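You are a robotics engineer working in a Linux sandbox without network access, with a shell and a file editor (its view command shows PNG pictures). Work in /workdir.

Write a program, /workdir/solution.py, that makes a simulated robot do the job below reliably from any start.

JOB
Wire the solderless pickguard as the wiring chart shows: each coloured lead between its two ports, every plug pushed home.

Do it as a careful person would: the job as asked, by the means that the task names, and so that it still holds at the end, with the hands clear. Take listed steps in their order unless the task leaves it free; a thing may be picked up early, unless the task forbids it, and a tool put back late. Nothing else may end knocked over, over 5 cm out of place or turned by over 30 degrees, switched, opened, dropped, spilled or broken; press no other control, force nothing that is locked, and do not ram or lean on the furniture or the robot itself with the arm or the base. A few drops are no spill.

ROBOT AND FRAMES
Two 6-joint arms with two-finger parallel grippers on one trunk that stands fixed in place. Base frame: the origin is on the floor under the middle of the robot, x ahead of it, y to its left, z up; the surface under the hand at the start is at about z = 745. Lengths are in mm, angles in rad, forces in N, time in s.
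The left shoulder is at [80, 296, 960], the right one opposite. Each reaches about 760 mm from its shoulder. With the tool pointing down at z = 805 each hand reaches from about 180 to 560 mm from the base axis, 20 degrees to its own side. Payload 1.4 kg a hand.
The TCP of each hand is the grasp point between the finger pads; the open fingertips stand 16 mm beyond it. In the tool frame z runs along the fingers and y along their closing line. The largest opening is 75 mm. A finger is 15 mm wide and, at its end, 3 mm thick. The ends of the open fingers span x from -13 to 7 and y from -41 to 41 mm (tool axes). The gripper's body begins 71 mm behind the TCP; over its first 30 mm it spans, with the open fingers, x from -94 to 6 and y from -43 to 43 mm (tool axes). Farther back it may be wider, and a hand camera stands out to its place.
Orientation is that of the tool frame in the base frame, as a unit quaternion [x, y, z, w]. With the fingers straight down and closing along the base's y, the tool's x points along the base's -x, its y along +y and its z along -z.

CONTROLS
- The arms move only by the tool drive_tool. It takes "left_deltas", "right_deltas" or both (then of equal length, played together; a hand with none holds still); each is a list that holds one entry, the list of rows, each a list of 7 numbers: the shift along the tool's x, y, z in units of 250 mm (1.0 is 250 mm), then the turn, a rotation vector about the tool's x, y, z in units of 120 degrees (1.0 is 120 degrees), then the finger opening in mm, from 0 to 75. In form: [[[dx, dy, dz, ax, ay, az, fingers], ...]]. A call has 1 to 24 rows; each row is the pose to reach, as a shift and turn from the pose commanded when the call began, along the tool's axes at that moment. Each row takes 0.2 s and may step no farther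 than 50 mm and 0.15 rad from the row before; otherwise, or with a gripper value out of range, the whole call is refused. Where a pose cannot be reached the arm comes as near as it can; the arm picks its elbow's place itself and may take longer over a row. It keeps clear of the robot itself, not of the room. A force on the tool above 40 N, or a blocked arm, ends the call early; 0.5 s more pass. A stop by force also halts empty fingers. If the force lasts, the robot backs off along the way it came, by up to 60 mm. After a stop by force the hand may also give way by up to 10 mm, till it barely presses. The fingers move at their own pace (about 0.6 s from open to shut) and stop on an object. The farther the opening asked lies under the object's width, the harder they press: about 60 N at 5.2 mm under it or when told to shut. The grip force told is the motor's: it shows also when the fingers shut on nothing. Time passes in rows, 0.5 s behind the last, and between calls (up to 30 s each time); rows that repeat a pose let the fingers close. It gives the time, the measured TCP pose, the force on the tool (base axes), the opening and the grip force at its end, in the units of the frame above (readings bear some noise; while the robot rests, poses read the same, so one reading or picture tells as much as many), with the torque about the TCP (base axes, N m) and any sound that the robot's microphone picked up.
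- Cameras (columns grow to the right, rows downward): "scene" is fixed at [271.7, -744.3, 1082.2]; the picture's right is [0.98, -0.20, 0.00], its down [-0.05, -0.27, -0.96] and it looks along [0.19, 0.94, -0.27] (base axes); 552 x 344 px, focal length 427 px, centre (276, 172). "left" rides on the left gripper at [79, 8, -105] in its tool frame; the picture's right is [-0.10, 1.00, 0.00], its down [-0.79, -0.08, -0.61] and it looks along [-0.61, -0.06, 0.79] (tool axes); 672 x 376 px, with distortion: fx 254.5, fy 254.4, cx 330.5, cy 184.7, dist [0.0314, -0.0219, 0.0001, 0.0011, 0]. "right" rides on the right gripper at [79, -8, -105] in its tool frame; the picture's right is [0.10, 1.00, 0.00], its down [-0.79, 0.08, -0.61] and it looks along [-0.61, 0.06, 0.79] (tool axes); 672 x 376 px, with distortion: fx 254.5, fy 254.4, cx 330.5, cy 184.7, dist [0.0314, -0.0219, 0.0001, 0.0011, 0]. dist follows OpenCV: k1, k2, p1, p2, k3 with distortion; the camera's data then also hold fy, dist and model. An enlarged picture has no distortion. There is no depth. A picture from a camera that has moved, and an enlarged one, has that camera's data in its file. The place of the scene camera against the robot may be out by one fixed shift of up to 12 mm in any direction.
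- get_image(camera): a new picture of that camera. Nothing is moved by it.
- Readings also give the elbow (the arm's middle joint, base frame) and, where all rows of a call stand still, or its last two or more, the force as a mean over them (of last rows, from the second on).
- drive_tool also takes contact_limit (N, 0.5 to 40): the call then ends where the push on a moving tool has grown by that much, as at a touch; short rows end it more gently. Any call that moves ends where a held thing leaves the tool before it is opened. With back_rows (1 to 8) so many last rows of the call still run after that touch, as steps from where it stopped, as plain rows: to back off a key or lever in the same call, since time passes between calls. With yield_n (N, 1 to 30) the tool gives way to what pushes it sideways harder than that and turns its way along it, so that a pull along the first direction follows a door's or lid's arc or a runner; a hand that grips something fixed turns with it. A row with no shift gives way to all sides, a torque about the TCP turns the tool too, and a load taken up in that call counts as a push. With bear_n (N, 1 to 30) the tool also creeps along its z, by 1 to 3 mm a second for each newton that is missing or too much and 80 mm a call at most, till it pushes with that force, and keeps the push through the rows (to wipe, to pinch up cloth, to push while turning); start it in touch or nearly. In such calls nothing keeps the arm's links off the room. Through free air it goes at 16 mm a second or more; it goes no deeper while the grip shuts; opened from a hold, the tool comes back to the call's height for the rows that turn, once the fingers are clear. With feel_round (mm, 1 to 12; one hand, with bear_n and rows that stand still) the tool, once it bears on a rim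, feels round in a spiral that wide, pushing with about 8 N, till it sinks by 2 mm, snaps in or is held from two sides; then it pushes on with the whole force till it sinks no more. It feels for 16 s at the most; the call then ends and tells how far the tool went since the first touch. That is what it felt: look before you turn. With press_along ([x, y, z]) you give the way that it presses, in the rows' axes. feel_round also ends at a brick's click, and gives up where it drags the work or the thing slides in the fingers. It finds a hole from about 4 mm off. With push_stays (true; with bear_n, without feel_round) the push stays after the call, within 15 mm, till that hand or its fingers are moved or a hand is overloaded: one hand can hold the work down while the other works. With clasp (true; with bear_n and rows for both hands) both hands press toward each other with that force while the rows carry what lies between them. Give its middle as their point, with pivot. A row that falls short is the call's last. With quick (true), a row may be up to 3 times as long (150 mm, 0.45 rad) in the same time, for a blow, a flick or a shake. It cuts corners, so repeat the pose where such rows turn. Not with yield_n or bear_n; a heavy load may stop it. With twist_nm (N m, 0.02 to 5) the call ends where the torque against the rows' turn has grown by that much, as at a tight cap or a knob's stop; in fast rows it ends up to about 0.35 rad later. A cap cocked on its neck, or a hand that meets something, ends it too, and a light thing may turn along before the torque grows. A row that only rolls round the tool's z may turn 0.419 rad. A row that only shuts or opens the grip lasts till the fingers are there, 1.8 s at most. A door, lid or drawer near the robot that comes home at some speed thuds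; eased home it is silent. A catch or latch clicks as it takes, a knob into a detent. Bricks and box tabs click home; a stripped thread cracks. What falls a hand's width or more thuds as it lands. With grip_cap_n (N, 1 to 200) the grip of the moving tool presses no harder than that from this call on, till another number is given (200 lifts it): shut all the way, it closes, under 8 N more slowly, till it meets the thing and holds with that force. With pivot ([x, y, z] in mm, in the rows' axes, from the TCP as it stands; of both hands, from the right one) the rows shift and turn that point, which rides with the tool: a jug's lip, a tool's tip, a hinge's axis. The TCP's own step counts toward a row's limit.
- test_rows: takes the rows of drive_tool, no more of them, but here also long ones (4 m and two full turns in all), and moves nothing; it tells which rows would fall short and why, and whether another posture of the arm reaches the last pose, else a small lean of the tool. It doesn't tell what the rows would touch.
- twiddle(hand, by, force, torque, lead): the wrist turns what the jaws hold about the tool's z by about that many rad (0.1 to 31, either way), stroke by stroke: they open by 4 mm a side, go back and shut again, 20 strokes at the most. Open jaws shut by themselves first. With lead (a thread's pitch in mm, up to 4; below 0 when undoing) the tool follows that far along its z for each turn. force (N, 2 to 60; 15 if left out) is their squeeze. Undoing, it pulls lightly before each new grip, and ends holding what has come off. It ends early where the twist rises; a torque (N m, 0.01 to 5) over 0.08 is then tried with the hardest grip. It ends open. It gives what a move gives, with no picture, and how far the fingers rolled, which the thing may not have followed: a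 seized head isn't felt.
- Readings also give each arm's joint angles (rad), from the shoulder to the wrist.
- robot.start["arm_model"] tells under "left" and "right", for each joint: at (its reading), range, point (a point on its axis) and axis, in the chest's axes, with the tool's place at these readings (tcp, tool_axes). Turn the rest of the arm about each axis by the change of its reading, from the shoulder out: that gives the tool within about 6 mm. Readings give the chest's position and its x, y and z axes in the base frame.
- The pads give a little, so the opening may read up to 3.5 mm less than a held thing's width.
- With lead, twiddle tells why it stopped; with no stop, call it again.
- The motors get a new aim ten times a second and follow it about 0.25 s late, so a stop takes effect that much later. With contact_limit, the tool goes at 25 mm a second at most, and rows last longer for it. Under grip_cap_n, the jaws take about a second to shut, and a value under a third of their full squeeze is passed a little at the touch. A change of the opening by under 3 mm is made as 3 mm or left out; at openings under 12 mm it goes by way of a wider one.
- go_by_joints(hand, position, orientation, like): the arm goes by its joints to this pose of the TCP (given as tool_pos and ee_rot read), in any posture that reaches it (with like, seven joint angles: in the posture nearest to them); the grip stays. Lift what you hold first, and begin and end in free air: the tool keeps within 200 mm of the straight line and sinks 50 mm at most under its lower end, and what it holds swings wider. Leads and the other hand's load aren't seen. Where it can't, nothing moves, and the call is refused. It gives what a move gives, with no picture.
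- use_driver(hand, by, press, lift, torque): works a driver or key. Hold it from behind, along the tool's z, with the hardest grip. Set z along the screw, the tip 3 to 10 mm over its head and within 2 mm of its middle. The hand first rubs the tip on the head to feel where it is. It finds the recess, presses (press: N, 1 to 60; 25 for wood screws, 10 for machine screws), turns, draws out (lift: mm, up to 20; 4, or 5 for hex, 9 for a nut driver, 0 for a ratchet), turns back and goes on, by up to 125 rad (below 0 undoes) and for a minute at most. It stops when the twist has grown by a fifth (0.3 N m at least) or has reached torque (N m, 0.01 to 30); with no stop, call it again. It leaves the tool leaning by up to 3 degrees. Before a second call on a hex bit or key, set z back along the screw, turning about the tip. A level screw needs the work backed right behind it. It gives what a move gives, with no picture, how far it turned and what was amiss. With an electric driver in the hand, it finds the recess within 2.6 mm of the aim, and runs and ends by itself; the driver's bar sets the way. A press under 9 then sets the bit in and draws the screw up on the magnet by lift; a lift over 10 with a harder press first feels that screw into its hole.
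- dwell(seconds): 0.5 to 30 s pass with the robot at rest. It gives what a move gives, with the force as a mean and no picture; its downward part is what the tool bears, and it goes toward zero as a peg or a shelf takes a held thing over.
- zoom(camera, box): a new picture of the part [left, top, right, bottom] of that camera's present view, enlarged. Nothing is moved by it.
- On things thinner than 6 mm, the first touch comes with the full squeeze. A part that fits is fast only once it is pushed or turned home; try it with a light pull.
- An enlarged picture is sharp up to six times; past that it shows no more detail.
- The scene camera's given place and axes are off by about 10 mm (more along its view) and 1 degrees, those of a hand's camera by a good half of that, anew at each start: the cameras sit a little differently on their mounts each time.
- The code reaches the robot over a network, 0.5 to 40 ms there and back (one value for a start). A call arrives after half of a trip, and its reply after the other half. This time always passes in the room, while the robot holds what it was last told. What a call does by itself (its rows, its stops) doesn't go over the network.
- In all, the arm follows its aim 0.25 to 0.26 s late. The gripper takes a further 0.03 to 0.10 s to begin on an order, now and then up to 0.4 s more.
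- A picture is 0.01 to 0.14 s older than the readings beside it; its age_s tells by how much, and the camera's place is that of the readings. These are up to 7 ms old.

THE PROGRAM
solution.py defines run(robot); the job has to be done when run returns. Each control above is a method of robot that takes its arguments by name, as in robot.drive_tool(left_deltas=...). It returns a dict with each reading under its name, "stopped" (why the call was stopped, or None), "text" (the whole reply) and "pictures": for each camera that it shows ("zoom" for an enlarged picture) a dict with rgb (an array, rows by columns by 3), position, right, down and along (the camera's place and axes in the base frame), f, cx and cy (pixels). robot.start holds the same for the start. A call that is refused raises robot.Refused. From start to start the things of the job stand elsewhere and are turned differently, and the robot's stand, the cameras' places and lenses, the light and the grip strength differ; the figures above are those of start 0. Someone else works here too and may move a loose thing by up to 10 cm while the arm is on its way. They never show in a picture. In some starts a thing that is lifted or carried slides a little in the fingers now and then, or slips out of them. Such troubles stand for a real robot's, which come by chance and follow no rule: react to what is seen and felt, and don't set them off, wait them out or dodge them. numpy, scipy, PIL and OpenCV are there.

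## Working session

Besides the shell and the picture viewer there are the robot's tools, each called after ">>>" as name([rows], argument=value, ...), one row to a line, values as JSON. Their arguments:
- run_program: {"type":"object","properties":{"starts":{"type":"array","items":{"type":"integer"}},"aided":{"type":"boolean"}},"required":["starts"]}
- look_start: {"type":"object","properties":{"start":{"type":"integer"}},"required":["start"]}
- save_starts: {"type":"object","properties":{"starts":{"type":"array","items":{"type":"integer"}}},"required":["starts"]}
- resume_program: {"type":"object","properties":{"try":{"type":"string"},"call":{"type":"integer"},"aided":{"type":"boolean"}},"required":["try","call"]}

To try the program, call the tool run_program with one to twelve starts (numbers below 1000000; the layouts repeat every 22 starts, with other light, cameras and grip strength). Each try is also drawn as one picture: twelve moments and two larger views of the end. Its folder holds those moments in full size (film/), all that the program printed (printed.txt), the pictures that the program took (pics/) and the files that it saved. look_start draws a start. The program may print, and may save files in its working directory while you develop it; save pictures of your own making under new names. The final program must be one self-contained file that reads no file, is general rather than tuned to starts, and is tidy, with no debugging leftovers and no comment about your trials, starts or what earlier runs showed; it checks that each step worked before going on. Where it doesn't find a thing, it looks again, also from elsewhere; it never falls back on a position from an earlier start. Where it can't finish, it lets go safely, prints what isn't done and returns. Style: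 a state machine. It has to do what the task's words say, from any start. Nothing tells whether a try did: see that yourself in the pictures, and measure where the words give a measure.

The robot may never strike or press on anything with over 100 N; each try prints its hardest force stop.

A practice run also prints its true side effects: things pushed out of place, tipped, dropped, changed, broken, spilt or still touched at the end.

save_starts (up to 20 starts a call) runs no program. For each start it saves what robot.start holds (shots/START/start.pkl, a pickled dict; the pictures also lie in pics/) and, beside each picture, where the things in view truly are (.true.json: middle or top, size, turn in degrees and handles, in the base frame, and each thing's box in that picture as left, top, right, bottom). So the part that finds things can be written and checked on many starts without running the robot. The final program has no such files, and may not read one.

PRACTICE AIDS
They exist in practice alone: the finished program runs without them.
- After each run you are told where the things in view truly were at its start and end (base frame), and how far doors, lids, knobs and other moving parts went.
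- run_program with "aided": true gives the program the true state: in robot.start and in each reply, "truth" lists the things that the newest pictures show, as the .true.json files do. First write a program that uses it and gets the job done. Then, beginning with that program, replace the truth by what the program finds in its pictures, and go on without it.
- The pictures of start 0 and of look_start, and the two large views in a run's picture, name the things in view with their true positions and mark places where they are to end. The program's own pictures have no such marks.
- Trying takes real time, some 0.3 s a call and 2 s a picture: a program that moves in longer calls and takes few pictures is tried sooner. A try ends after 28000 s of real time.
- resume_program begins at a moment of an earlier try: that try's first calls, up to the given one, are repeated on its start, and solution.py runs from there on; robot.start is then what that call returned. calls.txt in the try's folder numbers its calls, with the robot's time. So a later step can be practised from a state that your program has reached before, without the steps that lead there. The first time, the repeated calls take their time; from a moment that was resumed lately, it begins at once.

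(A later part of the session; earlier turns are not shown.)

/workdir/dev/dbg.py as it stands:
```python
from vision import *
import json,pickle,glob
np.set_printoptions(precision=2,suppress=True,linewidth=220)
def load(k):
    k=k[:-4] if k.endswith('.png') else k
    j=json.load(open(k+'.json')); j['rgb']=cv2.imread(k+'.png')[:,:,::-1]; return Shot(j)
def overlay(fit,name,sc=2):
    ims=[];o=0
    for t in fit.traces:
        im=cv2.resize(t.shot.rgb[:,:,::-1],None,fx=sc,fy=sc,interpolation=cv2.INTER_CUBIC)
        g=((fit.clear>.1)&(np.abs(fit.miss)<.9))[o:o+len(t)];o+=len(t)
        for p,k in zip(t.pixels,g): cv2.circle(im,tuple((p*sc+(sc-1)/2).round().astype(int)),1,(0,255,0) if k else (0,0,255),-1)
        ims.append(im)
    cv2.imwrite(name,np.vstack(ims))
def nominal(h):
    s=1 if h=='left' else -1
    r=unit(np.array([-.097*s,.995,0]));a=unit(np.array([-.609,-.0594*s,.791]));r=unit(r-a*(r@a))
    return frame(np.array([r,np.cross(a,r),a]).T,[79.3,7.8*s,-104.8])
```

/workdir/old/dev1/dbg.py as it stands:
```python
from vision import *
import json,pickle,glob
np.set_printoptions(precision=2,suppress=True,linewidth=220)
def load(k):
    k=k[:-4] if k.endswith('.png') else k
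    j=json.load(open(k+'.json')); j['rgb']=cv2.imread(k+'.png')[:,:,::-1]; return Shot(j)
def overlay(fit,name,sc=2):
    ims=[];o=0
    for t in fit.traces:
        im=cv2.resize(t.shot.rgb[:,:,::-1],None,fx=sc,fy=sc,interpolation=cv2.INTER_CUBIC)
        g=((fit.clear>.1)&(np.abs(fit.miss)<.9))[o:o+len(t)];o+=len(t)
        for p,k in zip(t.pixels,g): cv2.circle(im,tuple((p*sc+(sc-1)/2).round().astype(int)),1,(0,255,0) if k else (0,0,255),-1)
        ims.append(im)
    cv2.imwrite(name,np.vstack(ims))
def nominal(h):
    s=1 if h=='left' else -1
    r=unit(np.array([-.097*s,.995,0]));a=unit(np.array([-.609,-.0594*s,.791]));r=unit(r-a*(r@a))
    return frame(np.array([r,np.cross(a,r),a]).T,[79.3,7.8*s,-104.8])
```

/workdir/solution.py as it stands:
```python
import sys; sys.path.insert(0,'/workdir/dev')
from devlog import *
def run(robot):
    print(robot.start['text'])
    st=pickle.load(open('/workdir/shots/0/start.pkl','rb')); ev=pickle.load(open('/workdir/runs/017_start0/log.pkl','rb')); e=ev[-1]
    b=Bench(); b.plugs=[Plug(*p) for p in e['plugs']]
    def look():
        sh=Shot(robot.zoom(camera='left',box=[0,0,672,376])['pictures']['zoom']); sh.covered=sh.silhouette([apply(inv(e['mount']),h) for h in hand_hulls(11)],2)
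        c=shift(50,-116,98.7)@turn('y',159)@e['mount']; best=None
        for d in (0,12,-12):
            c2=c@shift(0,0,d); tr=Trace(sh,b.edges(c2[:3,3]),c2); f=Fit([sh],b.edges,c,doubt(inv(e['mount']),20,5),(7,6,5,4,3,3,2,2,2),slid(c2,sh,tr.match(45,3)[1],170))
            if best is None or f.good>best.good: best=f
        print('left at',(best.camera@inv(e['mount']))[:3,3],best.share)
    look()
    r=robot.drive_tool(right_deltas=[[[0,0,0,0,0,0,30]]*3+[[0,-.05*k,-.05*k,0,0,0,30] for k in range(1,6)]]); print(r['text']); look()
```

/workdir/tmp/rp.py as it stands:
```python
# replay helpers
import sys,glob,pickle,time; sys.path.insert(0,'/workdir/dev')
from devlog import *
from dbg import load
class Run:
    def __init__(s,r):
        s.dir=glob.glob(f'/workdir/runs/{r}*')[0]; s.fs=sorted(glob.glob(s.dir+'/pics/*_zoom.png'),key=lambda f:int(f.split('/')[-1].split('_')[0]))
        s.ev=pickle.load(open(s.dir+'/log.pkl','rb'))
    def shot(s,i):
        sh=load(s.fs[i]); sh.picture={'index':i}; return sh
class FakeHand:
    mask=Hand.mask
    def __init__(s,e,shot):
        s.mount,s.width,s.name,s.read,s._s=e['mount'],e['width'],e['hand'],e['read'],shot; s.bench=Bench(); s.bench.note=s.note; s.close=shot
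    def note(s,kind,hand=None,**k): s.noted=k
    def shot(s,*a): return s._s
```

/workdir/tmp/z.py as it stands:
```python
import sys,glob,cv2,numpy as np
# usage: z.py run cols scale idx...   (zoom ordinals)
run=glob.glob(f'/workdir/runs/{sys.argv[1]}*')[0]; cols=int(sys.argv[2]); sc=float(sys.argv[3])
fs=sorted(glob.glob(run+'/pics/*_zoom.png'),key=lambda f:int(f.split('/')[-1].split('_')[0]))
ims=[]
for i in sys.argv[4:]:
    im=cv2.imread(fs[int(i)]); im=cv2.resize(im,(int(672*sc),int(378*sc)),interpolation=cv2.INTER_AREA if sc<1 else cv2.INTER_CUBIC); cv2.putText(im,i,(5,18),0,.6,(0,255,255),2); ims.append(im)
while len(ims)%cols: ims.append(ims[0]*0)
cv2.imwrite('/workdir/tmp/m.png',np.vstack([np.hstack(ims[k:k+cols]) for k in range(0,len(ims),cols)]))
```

View /workdir/runs/017_start0/film.png

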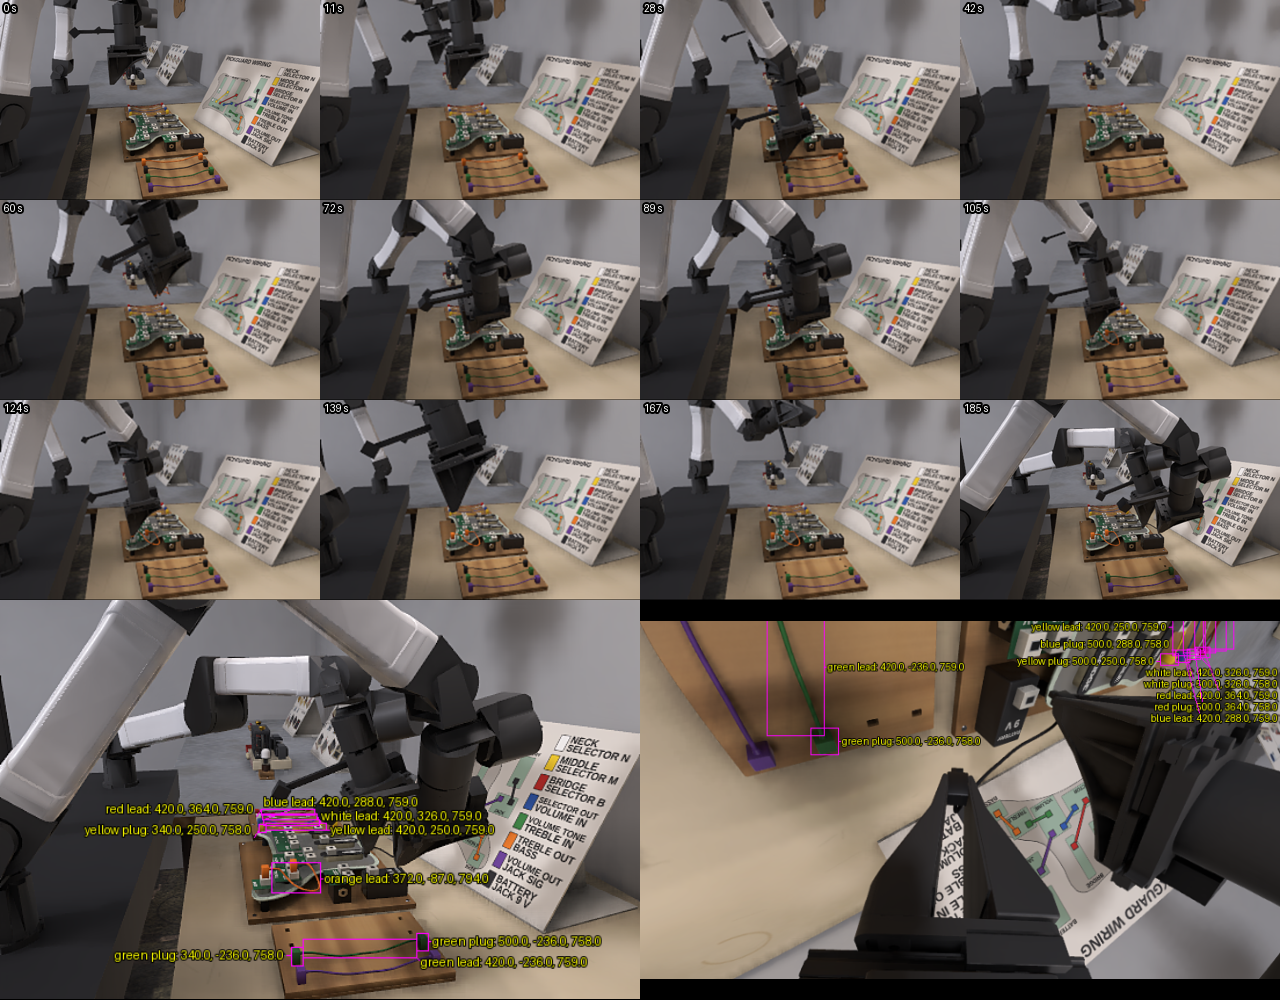

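```bash
cd /workdir && python3 tmp/z.py 017 2 1.2 22 23 69 67 15 17 && cat runs/017*/printed.txt | tail -30; sed -n 1,12p runs/017*/calls.txt; cat shots/0/pics/*scene.true.json | head -60
```

```text
Traceback (most recent call last):
  File "solution.py", line 19, in run
    K.fix(); H.fix()
    ~~~~~^^
  File "/workdir/dev/hand.py", line 217, in fix
    raise Trouble(f"the {self.name} camera does not recognise the board")
hand.Trouble: the left camera does not recognise the board
1 1.4 s drive_tool
2 3.7 s drive_tool
3 6.0 s drive_tool
4 6.0 s zoom
5 6.1 s zoom
6 8.5 s drive_tool
7 8.5 s zoom
8 8.6 s zoom
9 11.0 s drive_tool
10 13.0 s drive_tool
11 16.1 s drive_tool
12 16.1 s zoom
{"time_s": 0.0, "things": [{"name": "white lead", "centre": [420.0, 326.0, 759.0], "corners": [[348.0, 326.0, 765.0], [493.0, 326.0, 765.0], [493.0, 326.0, 765.0], [348.0, 326.0, 765.0]], "top_z": 765.0, "box": [226, 183, 280, 189]}, {"name": "white plug", "centre": [340.0, 326.0, 758.0], "size": [10.0, 12.0, 24.0], "yaw": 0.0, "tilt": 0, "foot_top_z": [746.0, 770.0]}, {"name": "white plug", "centre": [500.0, 326.0, 758.0], "size": [10.0, 12.0, 24.0], "yaw": 180.0, "tilt": 0, "foot_top_z": [746.0, 770.0]}, {"name": "yellow lead", "centre": [420.0, 250.0, 759.0], "corners": [[348.0, 250.0, 765.0], [493.0, 250.0, 765.0], [493.0, 250.0, 765.0], [348.0, 250.0, 765.0]], "top_z": 765.0, "box": [229, 191, 286, 198]}, {"name": "yellow plug", "centre": [340.0, 250.0, 758.0], "size": [10.0, 12.0, 24.0], "yaw": 0.0, "tilt": 0, "foot_top_z": [746.0, 770.0], "box": [223, 193, 229, 200]}, {"name": "yellow plug", "centre": [500.0, 250.0, 758.0], "size": [10.0, 12.0, 24.0], "yaw": 180.0, "tilt": 0, "foot_top_z": [746.0, 770.0], "box": [286, 189, 291, 197]}, {"name": "red lead", "centre": [420.0, 364.0, 759.0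], "corners": [[348.0, 364.0, 765.0], [493.0, 364.0, 765.0], [493.0, 364.0, 765.0], [348.0, 364.0, 765.0]], "top_z": 765.0, "box": [225, 179, 277, 185]}, {"name": "red plug", "centre": [340.0, 364.0, 758.0], "size": [10.0, 12.0, 24.0], "yaw": 0.0, "tilt": 0, "foot_top_z": [746.0, 770.0]}, {"name": "red plug", "centre": [500.0, 364.0, 758.0], "size": [10.0, 12.0, 24.0], "yaw": 180.0, "tilt": 0, "foot_top_z": [746.0, 770.0]}, {"name": "blue lead", "centre": [420.0, 288.0, 759.0], "corners": [[348.0, 288.0, 765.0], [493.0, 288.0, 765.0], [493.0, 288.0, 765.0], [348.0, 288.0, 765.0]], "top_z": 765.0, "box": [227, 187, 283, 194]}, {"name": "blue plug", "centre": [340.0, 288.0, 758.0], "size": [10.0, 12.0, 24.0], "yaw": 0.0, "tilt": 0, "foot_top_z": [746.0, 770.0]}, {"name": "blue plug", "centre": [500.0, 288.0, 758.0], "size": [10.0, 12.0, 24.0], "yaw": 180.0, "tilt": 0, "foot_top_z": [746.0, 770.0]}, {"name": "green lead", "centre": [420.0, -236.0, 759.0], "corners": [[347.0, -236.0, 765.0], [492.0, -236.0, 765.0], [492.0, -236.0, 765.0], [347.0, -236.0, 765.0]], "top_z": 765.0, "box": [261, 292, 359, 308]}, {"name": "green plug", "centre": [340.0, -236.0, 758.0], "size": [10.0, 12.0, 24.0], "yaw": 0.0, "tilt": 0, "foot_top_z": [746.0, 770.0], "box": [251, 299, 261, 315]}, {"name": "green plug", "centre": [500.0, -236.0, 758.0], "size": [10.0, 12.0, 24.0], "yaw": 180.0, "tilt": 0, "foot_top_z": [746.0, 770.0], "box": [359, 287, 369, 302]}, {"name": "orange lead", "centre": [420.0, -160.0, 759.0], "corners": [[347.0, -160.0, 765.0], [492.0, -160.0, 765.0], [492.0, -160.0, 765.0], [347.0, -160.0, 765.0]], "top_z": 765.0, "box": [253, 268, 341, 281]}]}
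```

View /workdir/tmp/m.png

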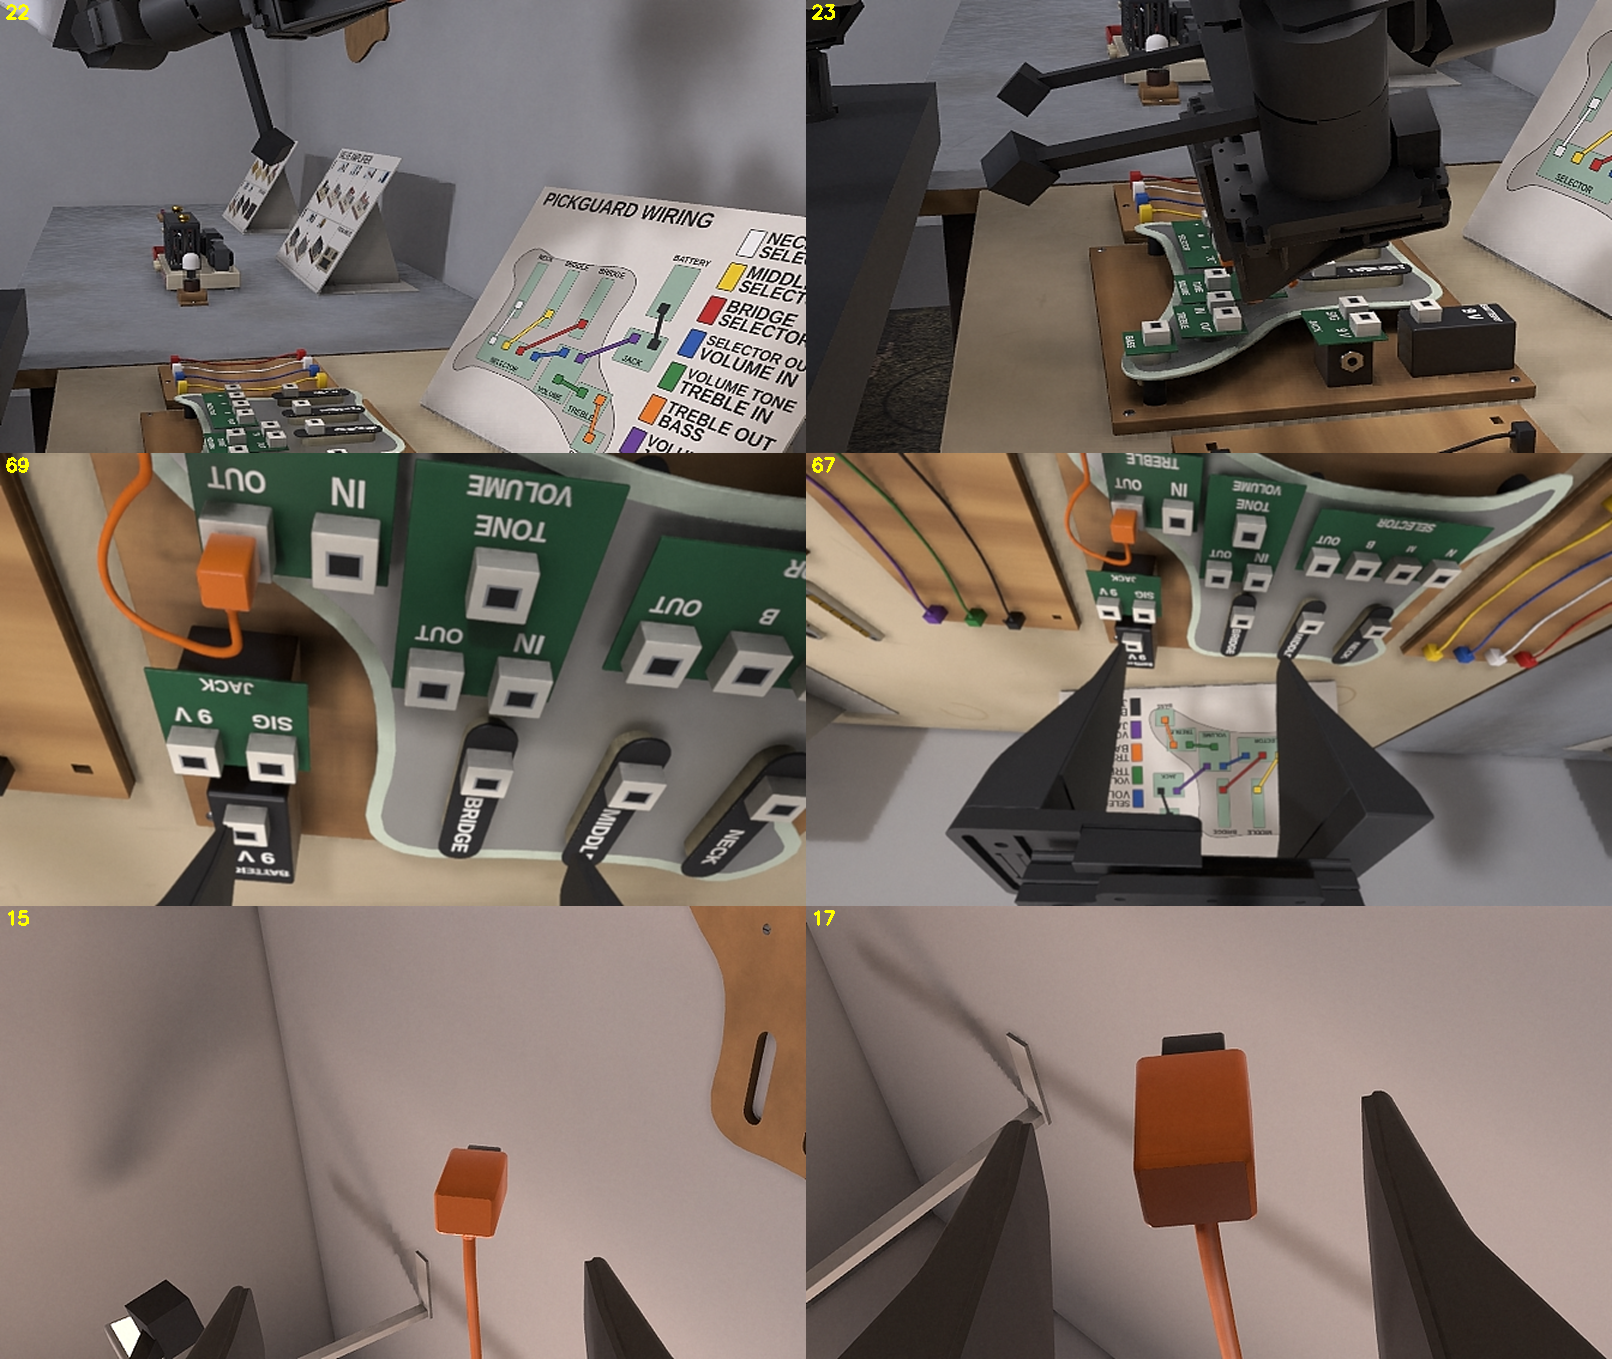

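```bash
cd /workdir && grep -l feel_round runs/*/solution.py old/* old/*/* dev/* 2>/dev/null; for r in 006 007 008 009 010 011 012 013 014 015 016; do echo "== $r"; wc -l runs/${r}_*/solution.py runs/${r}_*/notes.txt 2>/dev/null | head -2; done; grep -h -B3 -A6 feel_round runs/*/solution.py | head -80; cat tmp/ik5.py tmp/ik2.py tmp/pl2.py
```

```text
runs/009_start0/solution.py
== 006
  42 runs/006_start0/solution.py
  42 total
== 007
  26 runs/007_start0/solution.py
  26 total
== 008
  32 runs/008_start0/solution.py
  32 total
== 009
  38 runs/009_start0/solution.py
  38 total
== 010
  34 runs/010_start0/solution.py
  34 total
== 011
 17 runs/011_start0/solution.py
  0 runs/011_start0/notes.txt
== 012
  23 runs/012_start0/solution.py
  50 runs/012_start0/notes.txt
== 013
  22 runs/013_start0/solution.py
  28 runs/013_start0/notes.txt
== 014
  22 runs/014_start0/solution.py
   4 runs/014_start0/notes.txt
== 015
  29 runs/015_start0/solution.py
  17 runs/015_start0/notes.txt
== 016
  19 runs/016_start0/solution.py
  28 runs/016_start0/notes.txt
    for feel,d in [(0,d) for d in [(0,0),(1,0),(-1,0),(2,0),(-2,0),(3,0),(-3,0),(0,1),(0,-1),(0,2),(0,-2),(0,3),(0,-3)]]+[(1,d) for d in [(0,0),(3,0),(-3,0),(0,3),(-2.5,-2.5)]]:
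        quiet(L.go,at(6,d),step=12); quiet(L.fix); quiet(L.go,at(2,d)); L.nudge(at(1.5,d)); quiet(L.fix,zoom=6,tag='above'); L.nudge(at(1,d)); s0=top(); a0=L.aim.copy()
        if feel:
            r=quiet(L.rows,[L.aim]*4,bear_n=24,feel_round=4,press_along=list(map(float,L.pose[:3,:3].T@(0,0,-1))))
            print('feel',d,s0,'->',top(),r['left_wrist_force'],heard(r),r['t'])
            quiet(L.fix,zoom=6,tag='felt'); print('     fix',top())
        else:
            r=quiet(L.by,(0,0,-7),step=1.5); s1=top(); f1=r['left_wrist_force']
            quiet(L.fix,zoom=6,tag='touch'); s2=top()
            r=quiet(L.by,(0,0,-14),step=1.5)
from ik4 import *
S=np.array([(0,0,8,9),(-10,0,-15,16),(-25,0,-45,26),(-60,0,-58,24)]+[(x,y,-86,19) for x in(-80,-45,-10) for y in(-38,0,38)]+[(-44,0,z,40) for z in(-125,-165,-205,-240)]+[(10,0,-125,10),(45,0,-115,10),(79,0,-105,16)],float)
def clear(A,B): return (np.linalg.norm(apply(A,S[:,:3])[:,None]-apply(B,S[:,:3]),axis=2)-S[:,3][:,None]-S[:,3]).min()
def plugf(v): return shift(*v[:3]*100)@turn('z',v[3]*30)@turn('y',-v[4]*30)@turn('x',v[5]*30)
def score(v,f,lhs,lcs,show=False):
    P=plugf(v); Q=hanging(P); r=[(1400-P[2,3])/200+.2,(50-v[4]*30)/50+.2]
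    Hs=[P@inv(gripf(l,f)) for l in lhs]; Cs=[Q@inv(gripf(l)) for l in lcs]
    r+=[room('left',H) for H in Hs]+[room('right',c@shift(0,0,-b)) for c in Cs for b in (0,70)]
    r+=[min(clear(H,c@shift(0,0,-b)) for H in Hs for c in Cs for b in (0,70))/80]
    if show: print('Q',Q[:3,3],'az %.0f'%np.degrees(np.arctan2(-Q[1,2],-Q[0,2])),np.array(r))
    return min(r)+0.02*np.mean(r)
if __name__=='__main__':
  rng=np.random.default_rng(0)
  for f,lhs,lcs,v0 in ((1,(8,36),(10,32),[4.5,.6,13.3,-2.4,.5,2.2]),(-1,(12,30),(8,24),[5,.6,13.3,-2.8,0,2.2]),(-1,(12,30),(8,24),[5,.3,13,3,-1,-3])):
    best=np.array(v0,float); sb=score(best,f,lhs,lcs)
    for it in range(400):
        v=best+rng.normal(size=6)*(.5 if sb<-.5 else .15); s=score(v,f,lhs,lcs)
        if s>sb: best,sb=v,s
    print(f,best*[100,100,100,30,30,30],sb); score(best,f,lhs,lcs,True)
import sys,pickle; sys.path.insert(0,'/workdir/dev')
from skills import *
np.set_printoptions(precision=2,suppress=True,linewidth=220)
st=pickle.load(open('shots/0/start.pkl','rb'))
C={n:Chain(st['arm_model'][n],st) for n in('left','right')}
q0={n:np.array(st[n+'_joint angles'])[C[n].used] for n in C}
def ik(n,T):
    c=C[n]; q=q0[n]; A=c.forward(q)[0]
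    for s in (.33,.66,1):
        r=c.inverse(blend(A,T,s),q); q=r if r is not None else q
    if r is None:
        for w in (-1,0,1):
            r=c.inverse(T,np.array([np.arctan2(T[1,3]-c.points[0,1],T[0,3]),0.1,1.4,0.2,1.57,w]))
            if r is not None: break
    return r
def room(n,T): return C[n].room(ik(n,T))
if __name__=='__main__':
  print(C['right'].low,C['right'].high); print(C['right'].points,C['right'].tool)
  for x in (300,380,450):
   for y in (0,80,-60):
    for z in (935,1000,1080):
      print(x,y,z,' | '.join(f'yaw{yaw}: '+' '.join('%5.2f'%room('right',pointing((x,y,z),l,yaw)) for l in (90,100,110,120)) for yaw in (45,70,90)))
import sys,pickle,time; sys.path.insert(0,'/workdir/dev')
import plan
from plan import *
class Rb: start=pickle.load(open('shots/0/start.pkl','rb'))
if len(sys.argv)>1: plan.UNDER.update(red=('MIDDLE',),blue=('BRIDGE',),green=('VOLUME IN','VOLUME OUT'),purple=('BATTERY',))
for x,y in ((420,45),(470,-5),(470,45),(470,-105),(420,-105),(370,45),(470,-55),(370,-55),(420,95),(470,95)):
    b=Bench(); b.base=inv(shift(x,y,739)); hs=[Hand(Rb,n,b) for n in('left','right')]
    t=time.time(); P=Planner(hs); t1=time.time()
    leads=frozenset((c,1 if k<4 else -1) for k,c in enumerate('yellow blue white red orange black green purple'.split()))
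    c,o=P.order(leads); print(x,y,'%.1f'%c,'%.1f %.1f s'%(t1-t,time.time()-t1))
    print('    ',' | '.join(f"{c} {'ok' if p and set(p)==set(CHART[c]) else p}" for c,p in o))
```

```bash
cd /workdir && tail -50 runs/009_start0/printed.txt | cut -c1-220; cat tmp/t1.py; cat runs/018*/solution.py; cat runs/019*/solution.py; tail -40 runs/019*/notes.txt | cut -c1-200
```

```text
push (2, 0) [2.6 0.3 1.4] -> [ 2.4  0.9 -2.2] [ 2.6 -0.1 -1.2] [-0.1, -0.8, 10.9] -> [-0.6  1.5 -7.9] [-3.5, 0.9, 29.8] []
       [([386.0, 143.0, 808.0], -180.0, 0)]
       out [-0.6  0.  10.9] []
push (-2, 0) [-2.1 -0.1  1.2] -> [-2.6  0.5 -2.5] [-2.1 -0.2 -1.3] [-1.2, 0.3, 10.0] -> [-5.1  0.8 -8.7] [-2.9, 0.9, 30.1] []
       [([381.0, 143.0, 808.0], -180.0, 3)]
       out [ 0.  -0.6 11. ] []
push (3, 0) [ 3.2 -0.2  1.2] -> [ 1.5  0.4 -2.8] [ 1.7  0.8 -2.2] [-1.5, 0.4, 2.5] -> [  1.    1.2 -10.4] [-1.8, 0.6, 23.2] ['heard: snap']
       [([384.0, 144.0, 801.0], -180.0, 4)]
       out [-0.5 -0.2 10.6] ['heard: pop']
push (-3, 0) [-1.7  0.4  0.9] -> [-2.3  0.  -2.2] [-2.6 -0.9 -1.7] [-0.6, 0.8, 7.4] -> [-6.8  0.4 -9. ] [-2.9, 1.4, 32.4] []
       [([380.0, 142.0, 808.0], -180.0, 4)]
       out [ 0.  -1.1  9.9] []
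push (0, 1) [0.7 1.2 2.3] -> [ 1.1  0.3 -2.8] [ 1.6  0.9 -2.4] [-0.2, -0.3, 4.5] -> [  0.9   0.6 -10.2] [-1.5, 0.0, 22.1] ['heard: snap']
       [([384.0, 144.0, 801.0], -180.0, 4)]
       out [-0.1 -1.3 10.1] ['heard: pop']
push (0, -1) [-0.  -1.   1.2] -> [ 0.6 -0.9 -2.8] [ 0.7 -1.7 -1.7] [-1.4, 0.0, 6.0] -> [-2.8 -0.2 -8.5] [-2.1, 2.6, 29.4] []
       [([383.0, 142.0, 808.0], -180.0, 4)]
       out [ 0.4 -2.1 10.9] []
push (0, 2) [-0.2  2.   1. ] -> [-0.   1.6 -2.9] [ 1.   2.4 -1.8] [0.8, 0.3, 12.5] -> [-2.   3.5 -8.1] [-2.4, 1.6, 30.4] []
       [([383.0, 146.0, 808.0], -180.0, 4)]
       out [ 0.2  1.  10.3] []
push (0, -2) [ 0.2 -2.2  1. ] -> [ 0.4 -1.3 -3.1] [ 0.2 -2.9 -1.8] [-0.5, 0.3, 7.7] -> [-3.  -2.7 -6.8] [-2.2, 1.6, 29.6] []
       [([382.0, 140.0, 808.0], -180.0, 4)]
       out [-0.7 -0.8  9.7] []
push (0, 3) [0.1 2.9 0.8] -> [-0.8  2.3 -2.8] [ 0.1  3.8 -1.8] [0.7, -0.1, 8.9] -> [-3.3  6.7 -8.7] [-2.5, 0.3, 29.8] []
       [([382.0, 147.0, 808.0], -179.0, 4)]
       out [-0.6 -0.2  9.6] []
push (0, -3) [-1.3 -3.   0.7] -> [-0.2 -2.9 -3. ] [-0.3 -3.3 -1.8] [0.2, 0.1, 9.7] -> [-3.7 -2.2 -7.9] [-2.0, 2.0, 30.0] []
       [([382.0, 140.0, 808.0], -180.0, 4)]
       out [-1.1 -0.8 10.6] []
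feel (0, 0) [-0.7  1.2  1.1] -> [-0.8  0.4 -2.8] [0.2, 1.7, 9.9] ['the left tool went since the first touch: [0.3, -0.2, -0.1]'] 253.8
     fix [-0.3  0.7 -2. ]
       [([382.0, 144.0, 808.0], -179.0, 4)]
       out [0.  1.2 6.6] []
feel (3, 0) [1.9 0.7 0.3] -> [ 0.9 -0.7 -9.4] [-0.5, 0.3, 2.5] ['the left tool went since the first touch: [-0.3, -0.6, -5.4]', 'heard: snap', 'stopped in row 4 (left hand): it sank and bears again, or is held from two s
     fix [ 1.8  0.3 -8.3]
       [([384.0, 144.0, 801.0], -179.0, 6)]
       out [-0.8 -1.1  9.2] ['heard: pop']
feel (-3, 0) [-2.8  0.2  1. ] -> [-2.1 -1.3 -2.5] [0.9, 0.5, 9.5] ['the left tool went since the first touch: [0.4, -0.2, -0.1]'] 300.5
     fix [-1.8 -1.2 -1.9]
       [([380.0, 142.0, 808.0], 180.0, 5)]
       out [-0.7 -0.   7. ] []
feel (0, 3) [0.3 2.6 1.8] -> [ 0.6  2.6 -3. ] [0.8, -0.1, 8.9] ['the left tool went since the first touch: [0.3, -0.2, 0.0]'] 330.2
     fix [ 1.   2.9 -1.9]
       [([383.0, 146.0, 808.0], -179.0, 5)]
       out [0.  1.  8.5] []
feel (-2.5, -2.5) [-3.2 -2.3  0.7] -> [-3.  -3.5 -3.2] [1.1, -1.0, 8.9] ['the left tool went since the first touch: [0.4, -0.1, 0.0]'] 359.8
     fix [-2.5 -3.4 -1.9]
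       [([380.0, 140.0, 808.0], -179.0, 5)]
       out [-0.9  0.8  7.7] []
from rp import *
from dbg import overlay,load
e=Run('017').ev[-1]; b=Bench(); b.plugs=[Plug(*p) for p in e['plugs']]; T=[]
for fn,z in zip(sorted(glob.glob('runs/020*/pics/*zoom.png'))[-2:],(99,110)):
    sh=load(fn); sh.covered=sh.silhouette([apply(inv(e['mount']),h) for h in hand_hulls(11)],2)
    c=shift(51,-117,z)@turn('y',159)@e['mount']; tr=Trace(sh,b.edges(c[:3,3]),c); f=Fit([sh],b.edges,c,doubt(inv(e['mount']),20,5),(7,6,5,4,3,3,2,2,2),slid(c,sh,tr.match(45,3)[1],170))
    print(f.share); T.append(f.camera@inv(e['mount'])); print(T[-1])
D=T[1]@inv(T[0]); w=untwist(D)[3:]; print('rot',np.degrees(w)); p=np.linalg.lstsq(np.eye(3)-D[:3,:3],D[:3,3],rcond=1e-3)[0]; print('axis point (base)',p+(420,45,739),unit(w))
import sys; sys.path.insert(0,'/workdir/dev')
from devlog import *
def run(robot):
    robot,bench,(L,R),log=setup(robot)
    try:
      for h,port in ((R,'BASS'),(L,'VOLUME OUT')):
        G=grasp_pose(HOLES[port],14,12); travel(h,G,11); h.fix(); h.nudge(G); h.fix()
        A=h.aim.copy(); q=h.chain.inverse(A,h.joints); F=lambda d: h.chain.forward(q+d)[0]
        sw=np.array([1,1,-1,2,2,2])*0.007
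        S=dict(dither=[F(sw*(1-k/8)*(-1)**k) for k in range(8)]+[A],
               long=[F(1.5*sw*(1-k/16)*(-1)**k) for k in range(16)]+[A],
               uni=[F(sw*1.5*k) for k in (1,1,.75,.5,.3,.15,0)],
               unibig=[F(sw*np.array([1,-1,-1,1,1,1])*3*k) for k in (.5,1,1,.75,.5,.3,.15,.07,0)],
               updown=[shift(0,0,k)@A for k in (4,8,8,6,4,2,1,0)],
               still=[A]*3)
        for n,rows in S.items():
            T=[];Rd=[]
            for k in range(7):
                h.drive(rows); h.fix(keep=False); T.append(apply(h.pose,(0,0,27))); Rd.append(apply(h.read,(0,0,27)))
            T=np.array(T);Rd=np.array(Rd); print(h.name,n,'true sd',T.std(0,ddof=1),'read sd',Rd.std(0,ddof=1),'diff sd',(T-Rd).std(0,ddof=1),'mean',T.mean(0)-HOLES[port])
        rest(h)
    finally: log.save()
import sys; sys.path.insert(0,'/workdir/dev')
from devlog import *
import time
def run(robot):
    t0=time.time(); robot,bench,(L,R),log=setup(robot); print('setup',time.time()-t0)
    try:
      for h,port in ((R,'BASS'),(L,'VOLUME OUT')):
        G=grasp_pose(HOLES[port],14,70); travel(h,G,11); h.fix()
        for step,n in ((0.3,1),(1.0,1),(3.0,1),(3.0,3)):
            h.go([shift(0,0,8)@G,G],pace=4); P=[h.read[:3,3]]; t0=time.time(); s0=robot.last['t']
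            for k in range(12): h.drive([shift(0,0,-step*(j+1)/n)@h.aim for j in range(n)]); P.append(h.read[:3,3])
            D=np.diff(P,axis=0); print(h.name,step,n,'step sd',D.std(0),'mean',D.mean(0),'pos sd',np.std(P,0)[:2],'real %.1f sim %.1f'%(time.time()-t0,robot.last['t']-s0))
        t0=time.time(); [h.shot() for k in range(3)]; t1=time.time(); [h.fix() for k in range(3)]; print('shot',(t1-t0)/3,'fix',(time.time()-t1)/3)
        rest(h)
    finally: log.save()
4 t5.8 l calibrate [  75.91    8.57 -109.84] share 0.92 96 [0]
5 t5.8 l board [-181.83   70.99  340.1 ] share 0.91 2005 [1]
7 t8.3 r calibrate [ 78.94  -9.52 -97.83] share 0.67 96 [2]
8 t8.3 r board [-189.52 -161.45  326.51] share 0.85 2047 [3]
12 t15.1 r   fix [-105.38 -124.26  150.96] jump [ 0.41 -0.96  0.95] 0.1 deg share 0.90 1792 [4] w 10.9
14 t16.0 r   fix [-104.58 -123.5   149.28] jump [ 0.31 -0.43 -0.09] 0.1 deg share 0.90 1792 [5] w 10.9
70 t64.7 r   fix [-103.16 -122.77  112.05] jump [0.1  0.07 0.09] 0.1 deg share 0.89 1664 [9] w 10.9
71 t64.7 r   fix [-103.17 -122.79  112.03] jump [-0.01 -0.02 -0.01] 0.0 deg share 0.89 1664 [10] w 10.9
72 t64.7 r   fix [-103.18 -122.79  112.03] jump [-0.01 -0.   -0.01] 0.0 deg share 0.89 1664 [11] w 10.9
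75 t70.4 l   fix [-20.38 -53.26 144.35] jump [ 0.06  1.85 -3.34] 0.5 deg share 0.91 1596 [12] w 10.9
77 t71.3 l   fix [-21.54 -52.28 145.38] jump [-0.65 -0.4  -0.91] 0.2 deg share 0.91 1609 [13] w 10.9
133 t119.4 l   fix [-22.72 -50.18 113.68] jump [0.36 0.41 1.11] 0.2 deg share 0.90 1575 [17] w 10.9
134 t119.4 l   fix [-22.72 -50.18 113.67] jump [ 0.    0.01 -0.01] 0.0 deg share 0.91 1575 [18] w 10.9
135 t119.4 l   fix [-22.73 -50.17 113.66] jump [-0.01  0.   -0.01] 0.0 deg share 0.91 1575 [19] w 10.9
```

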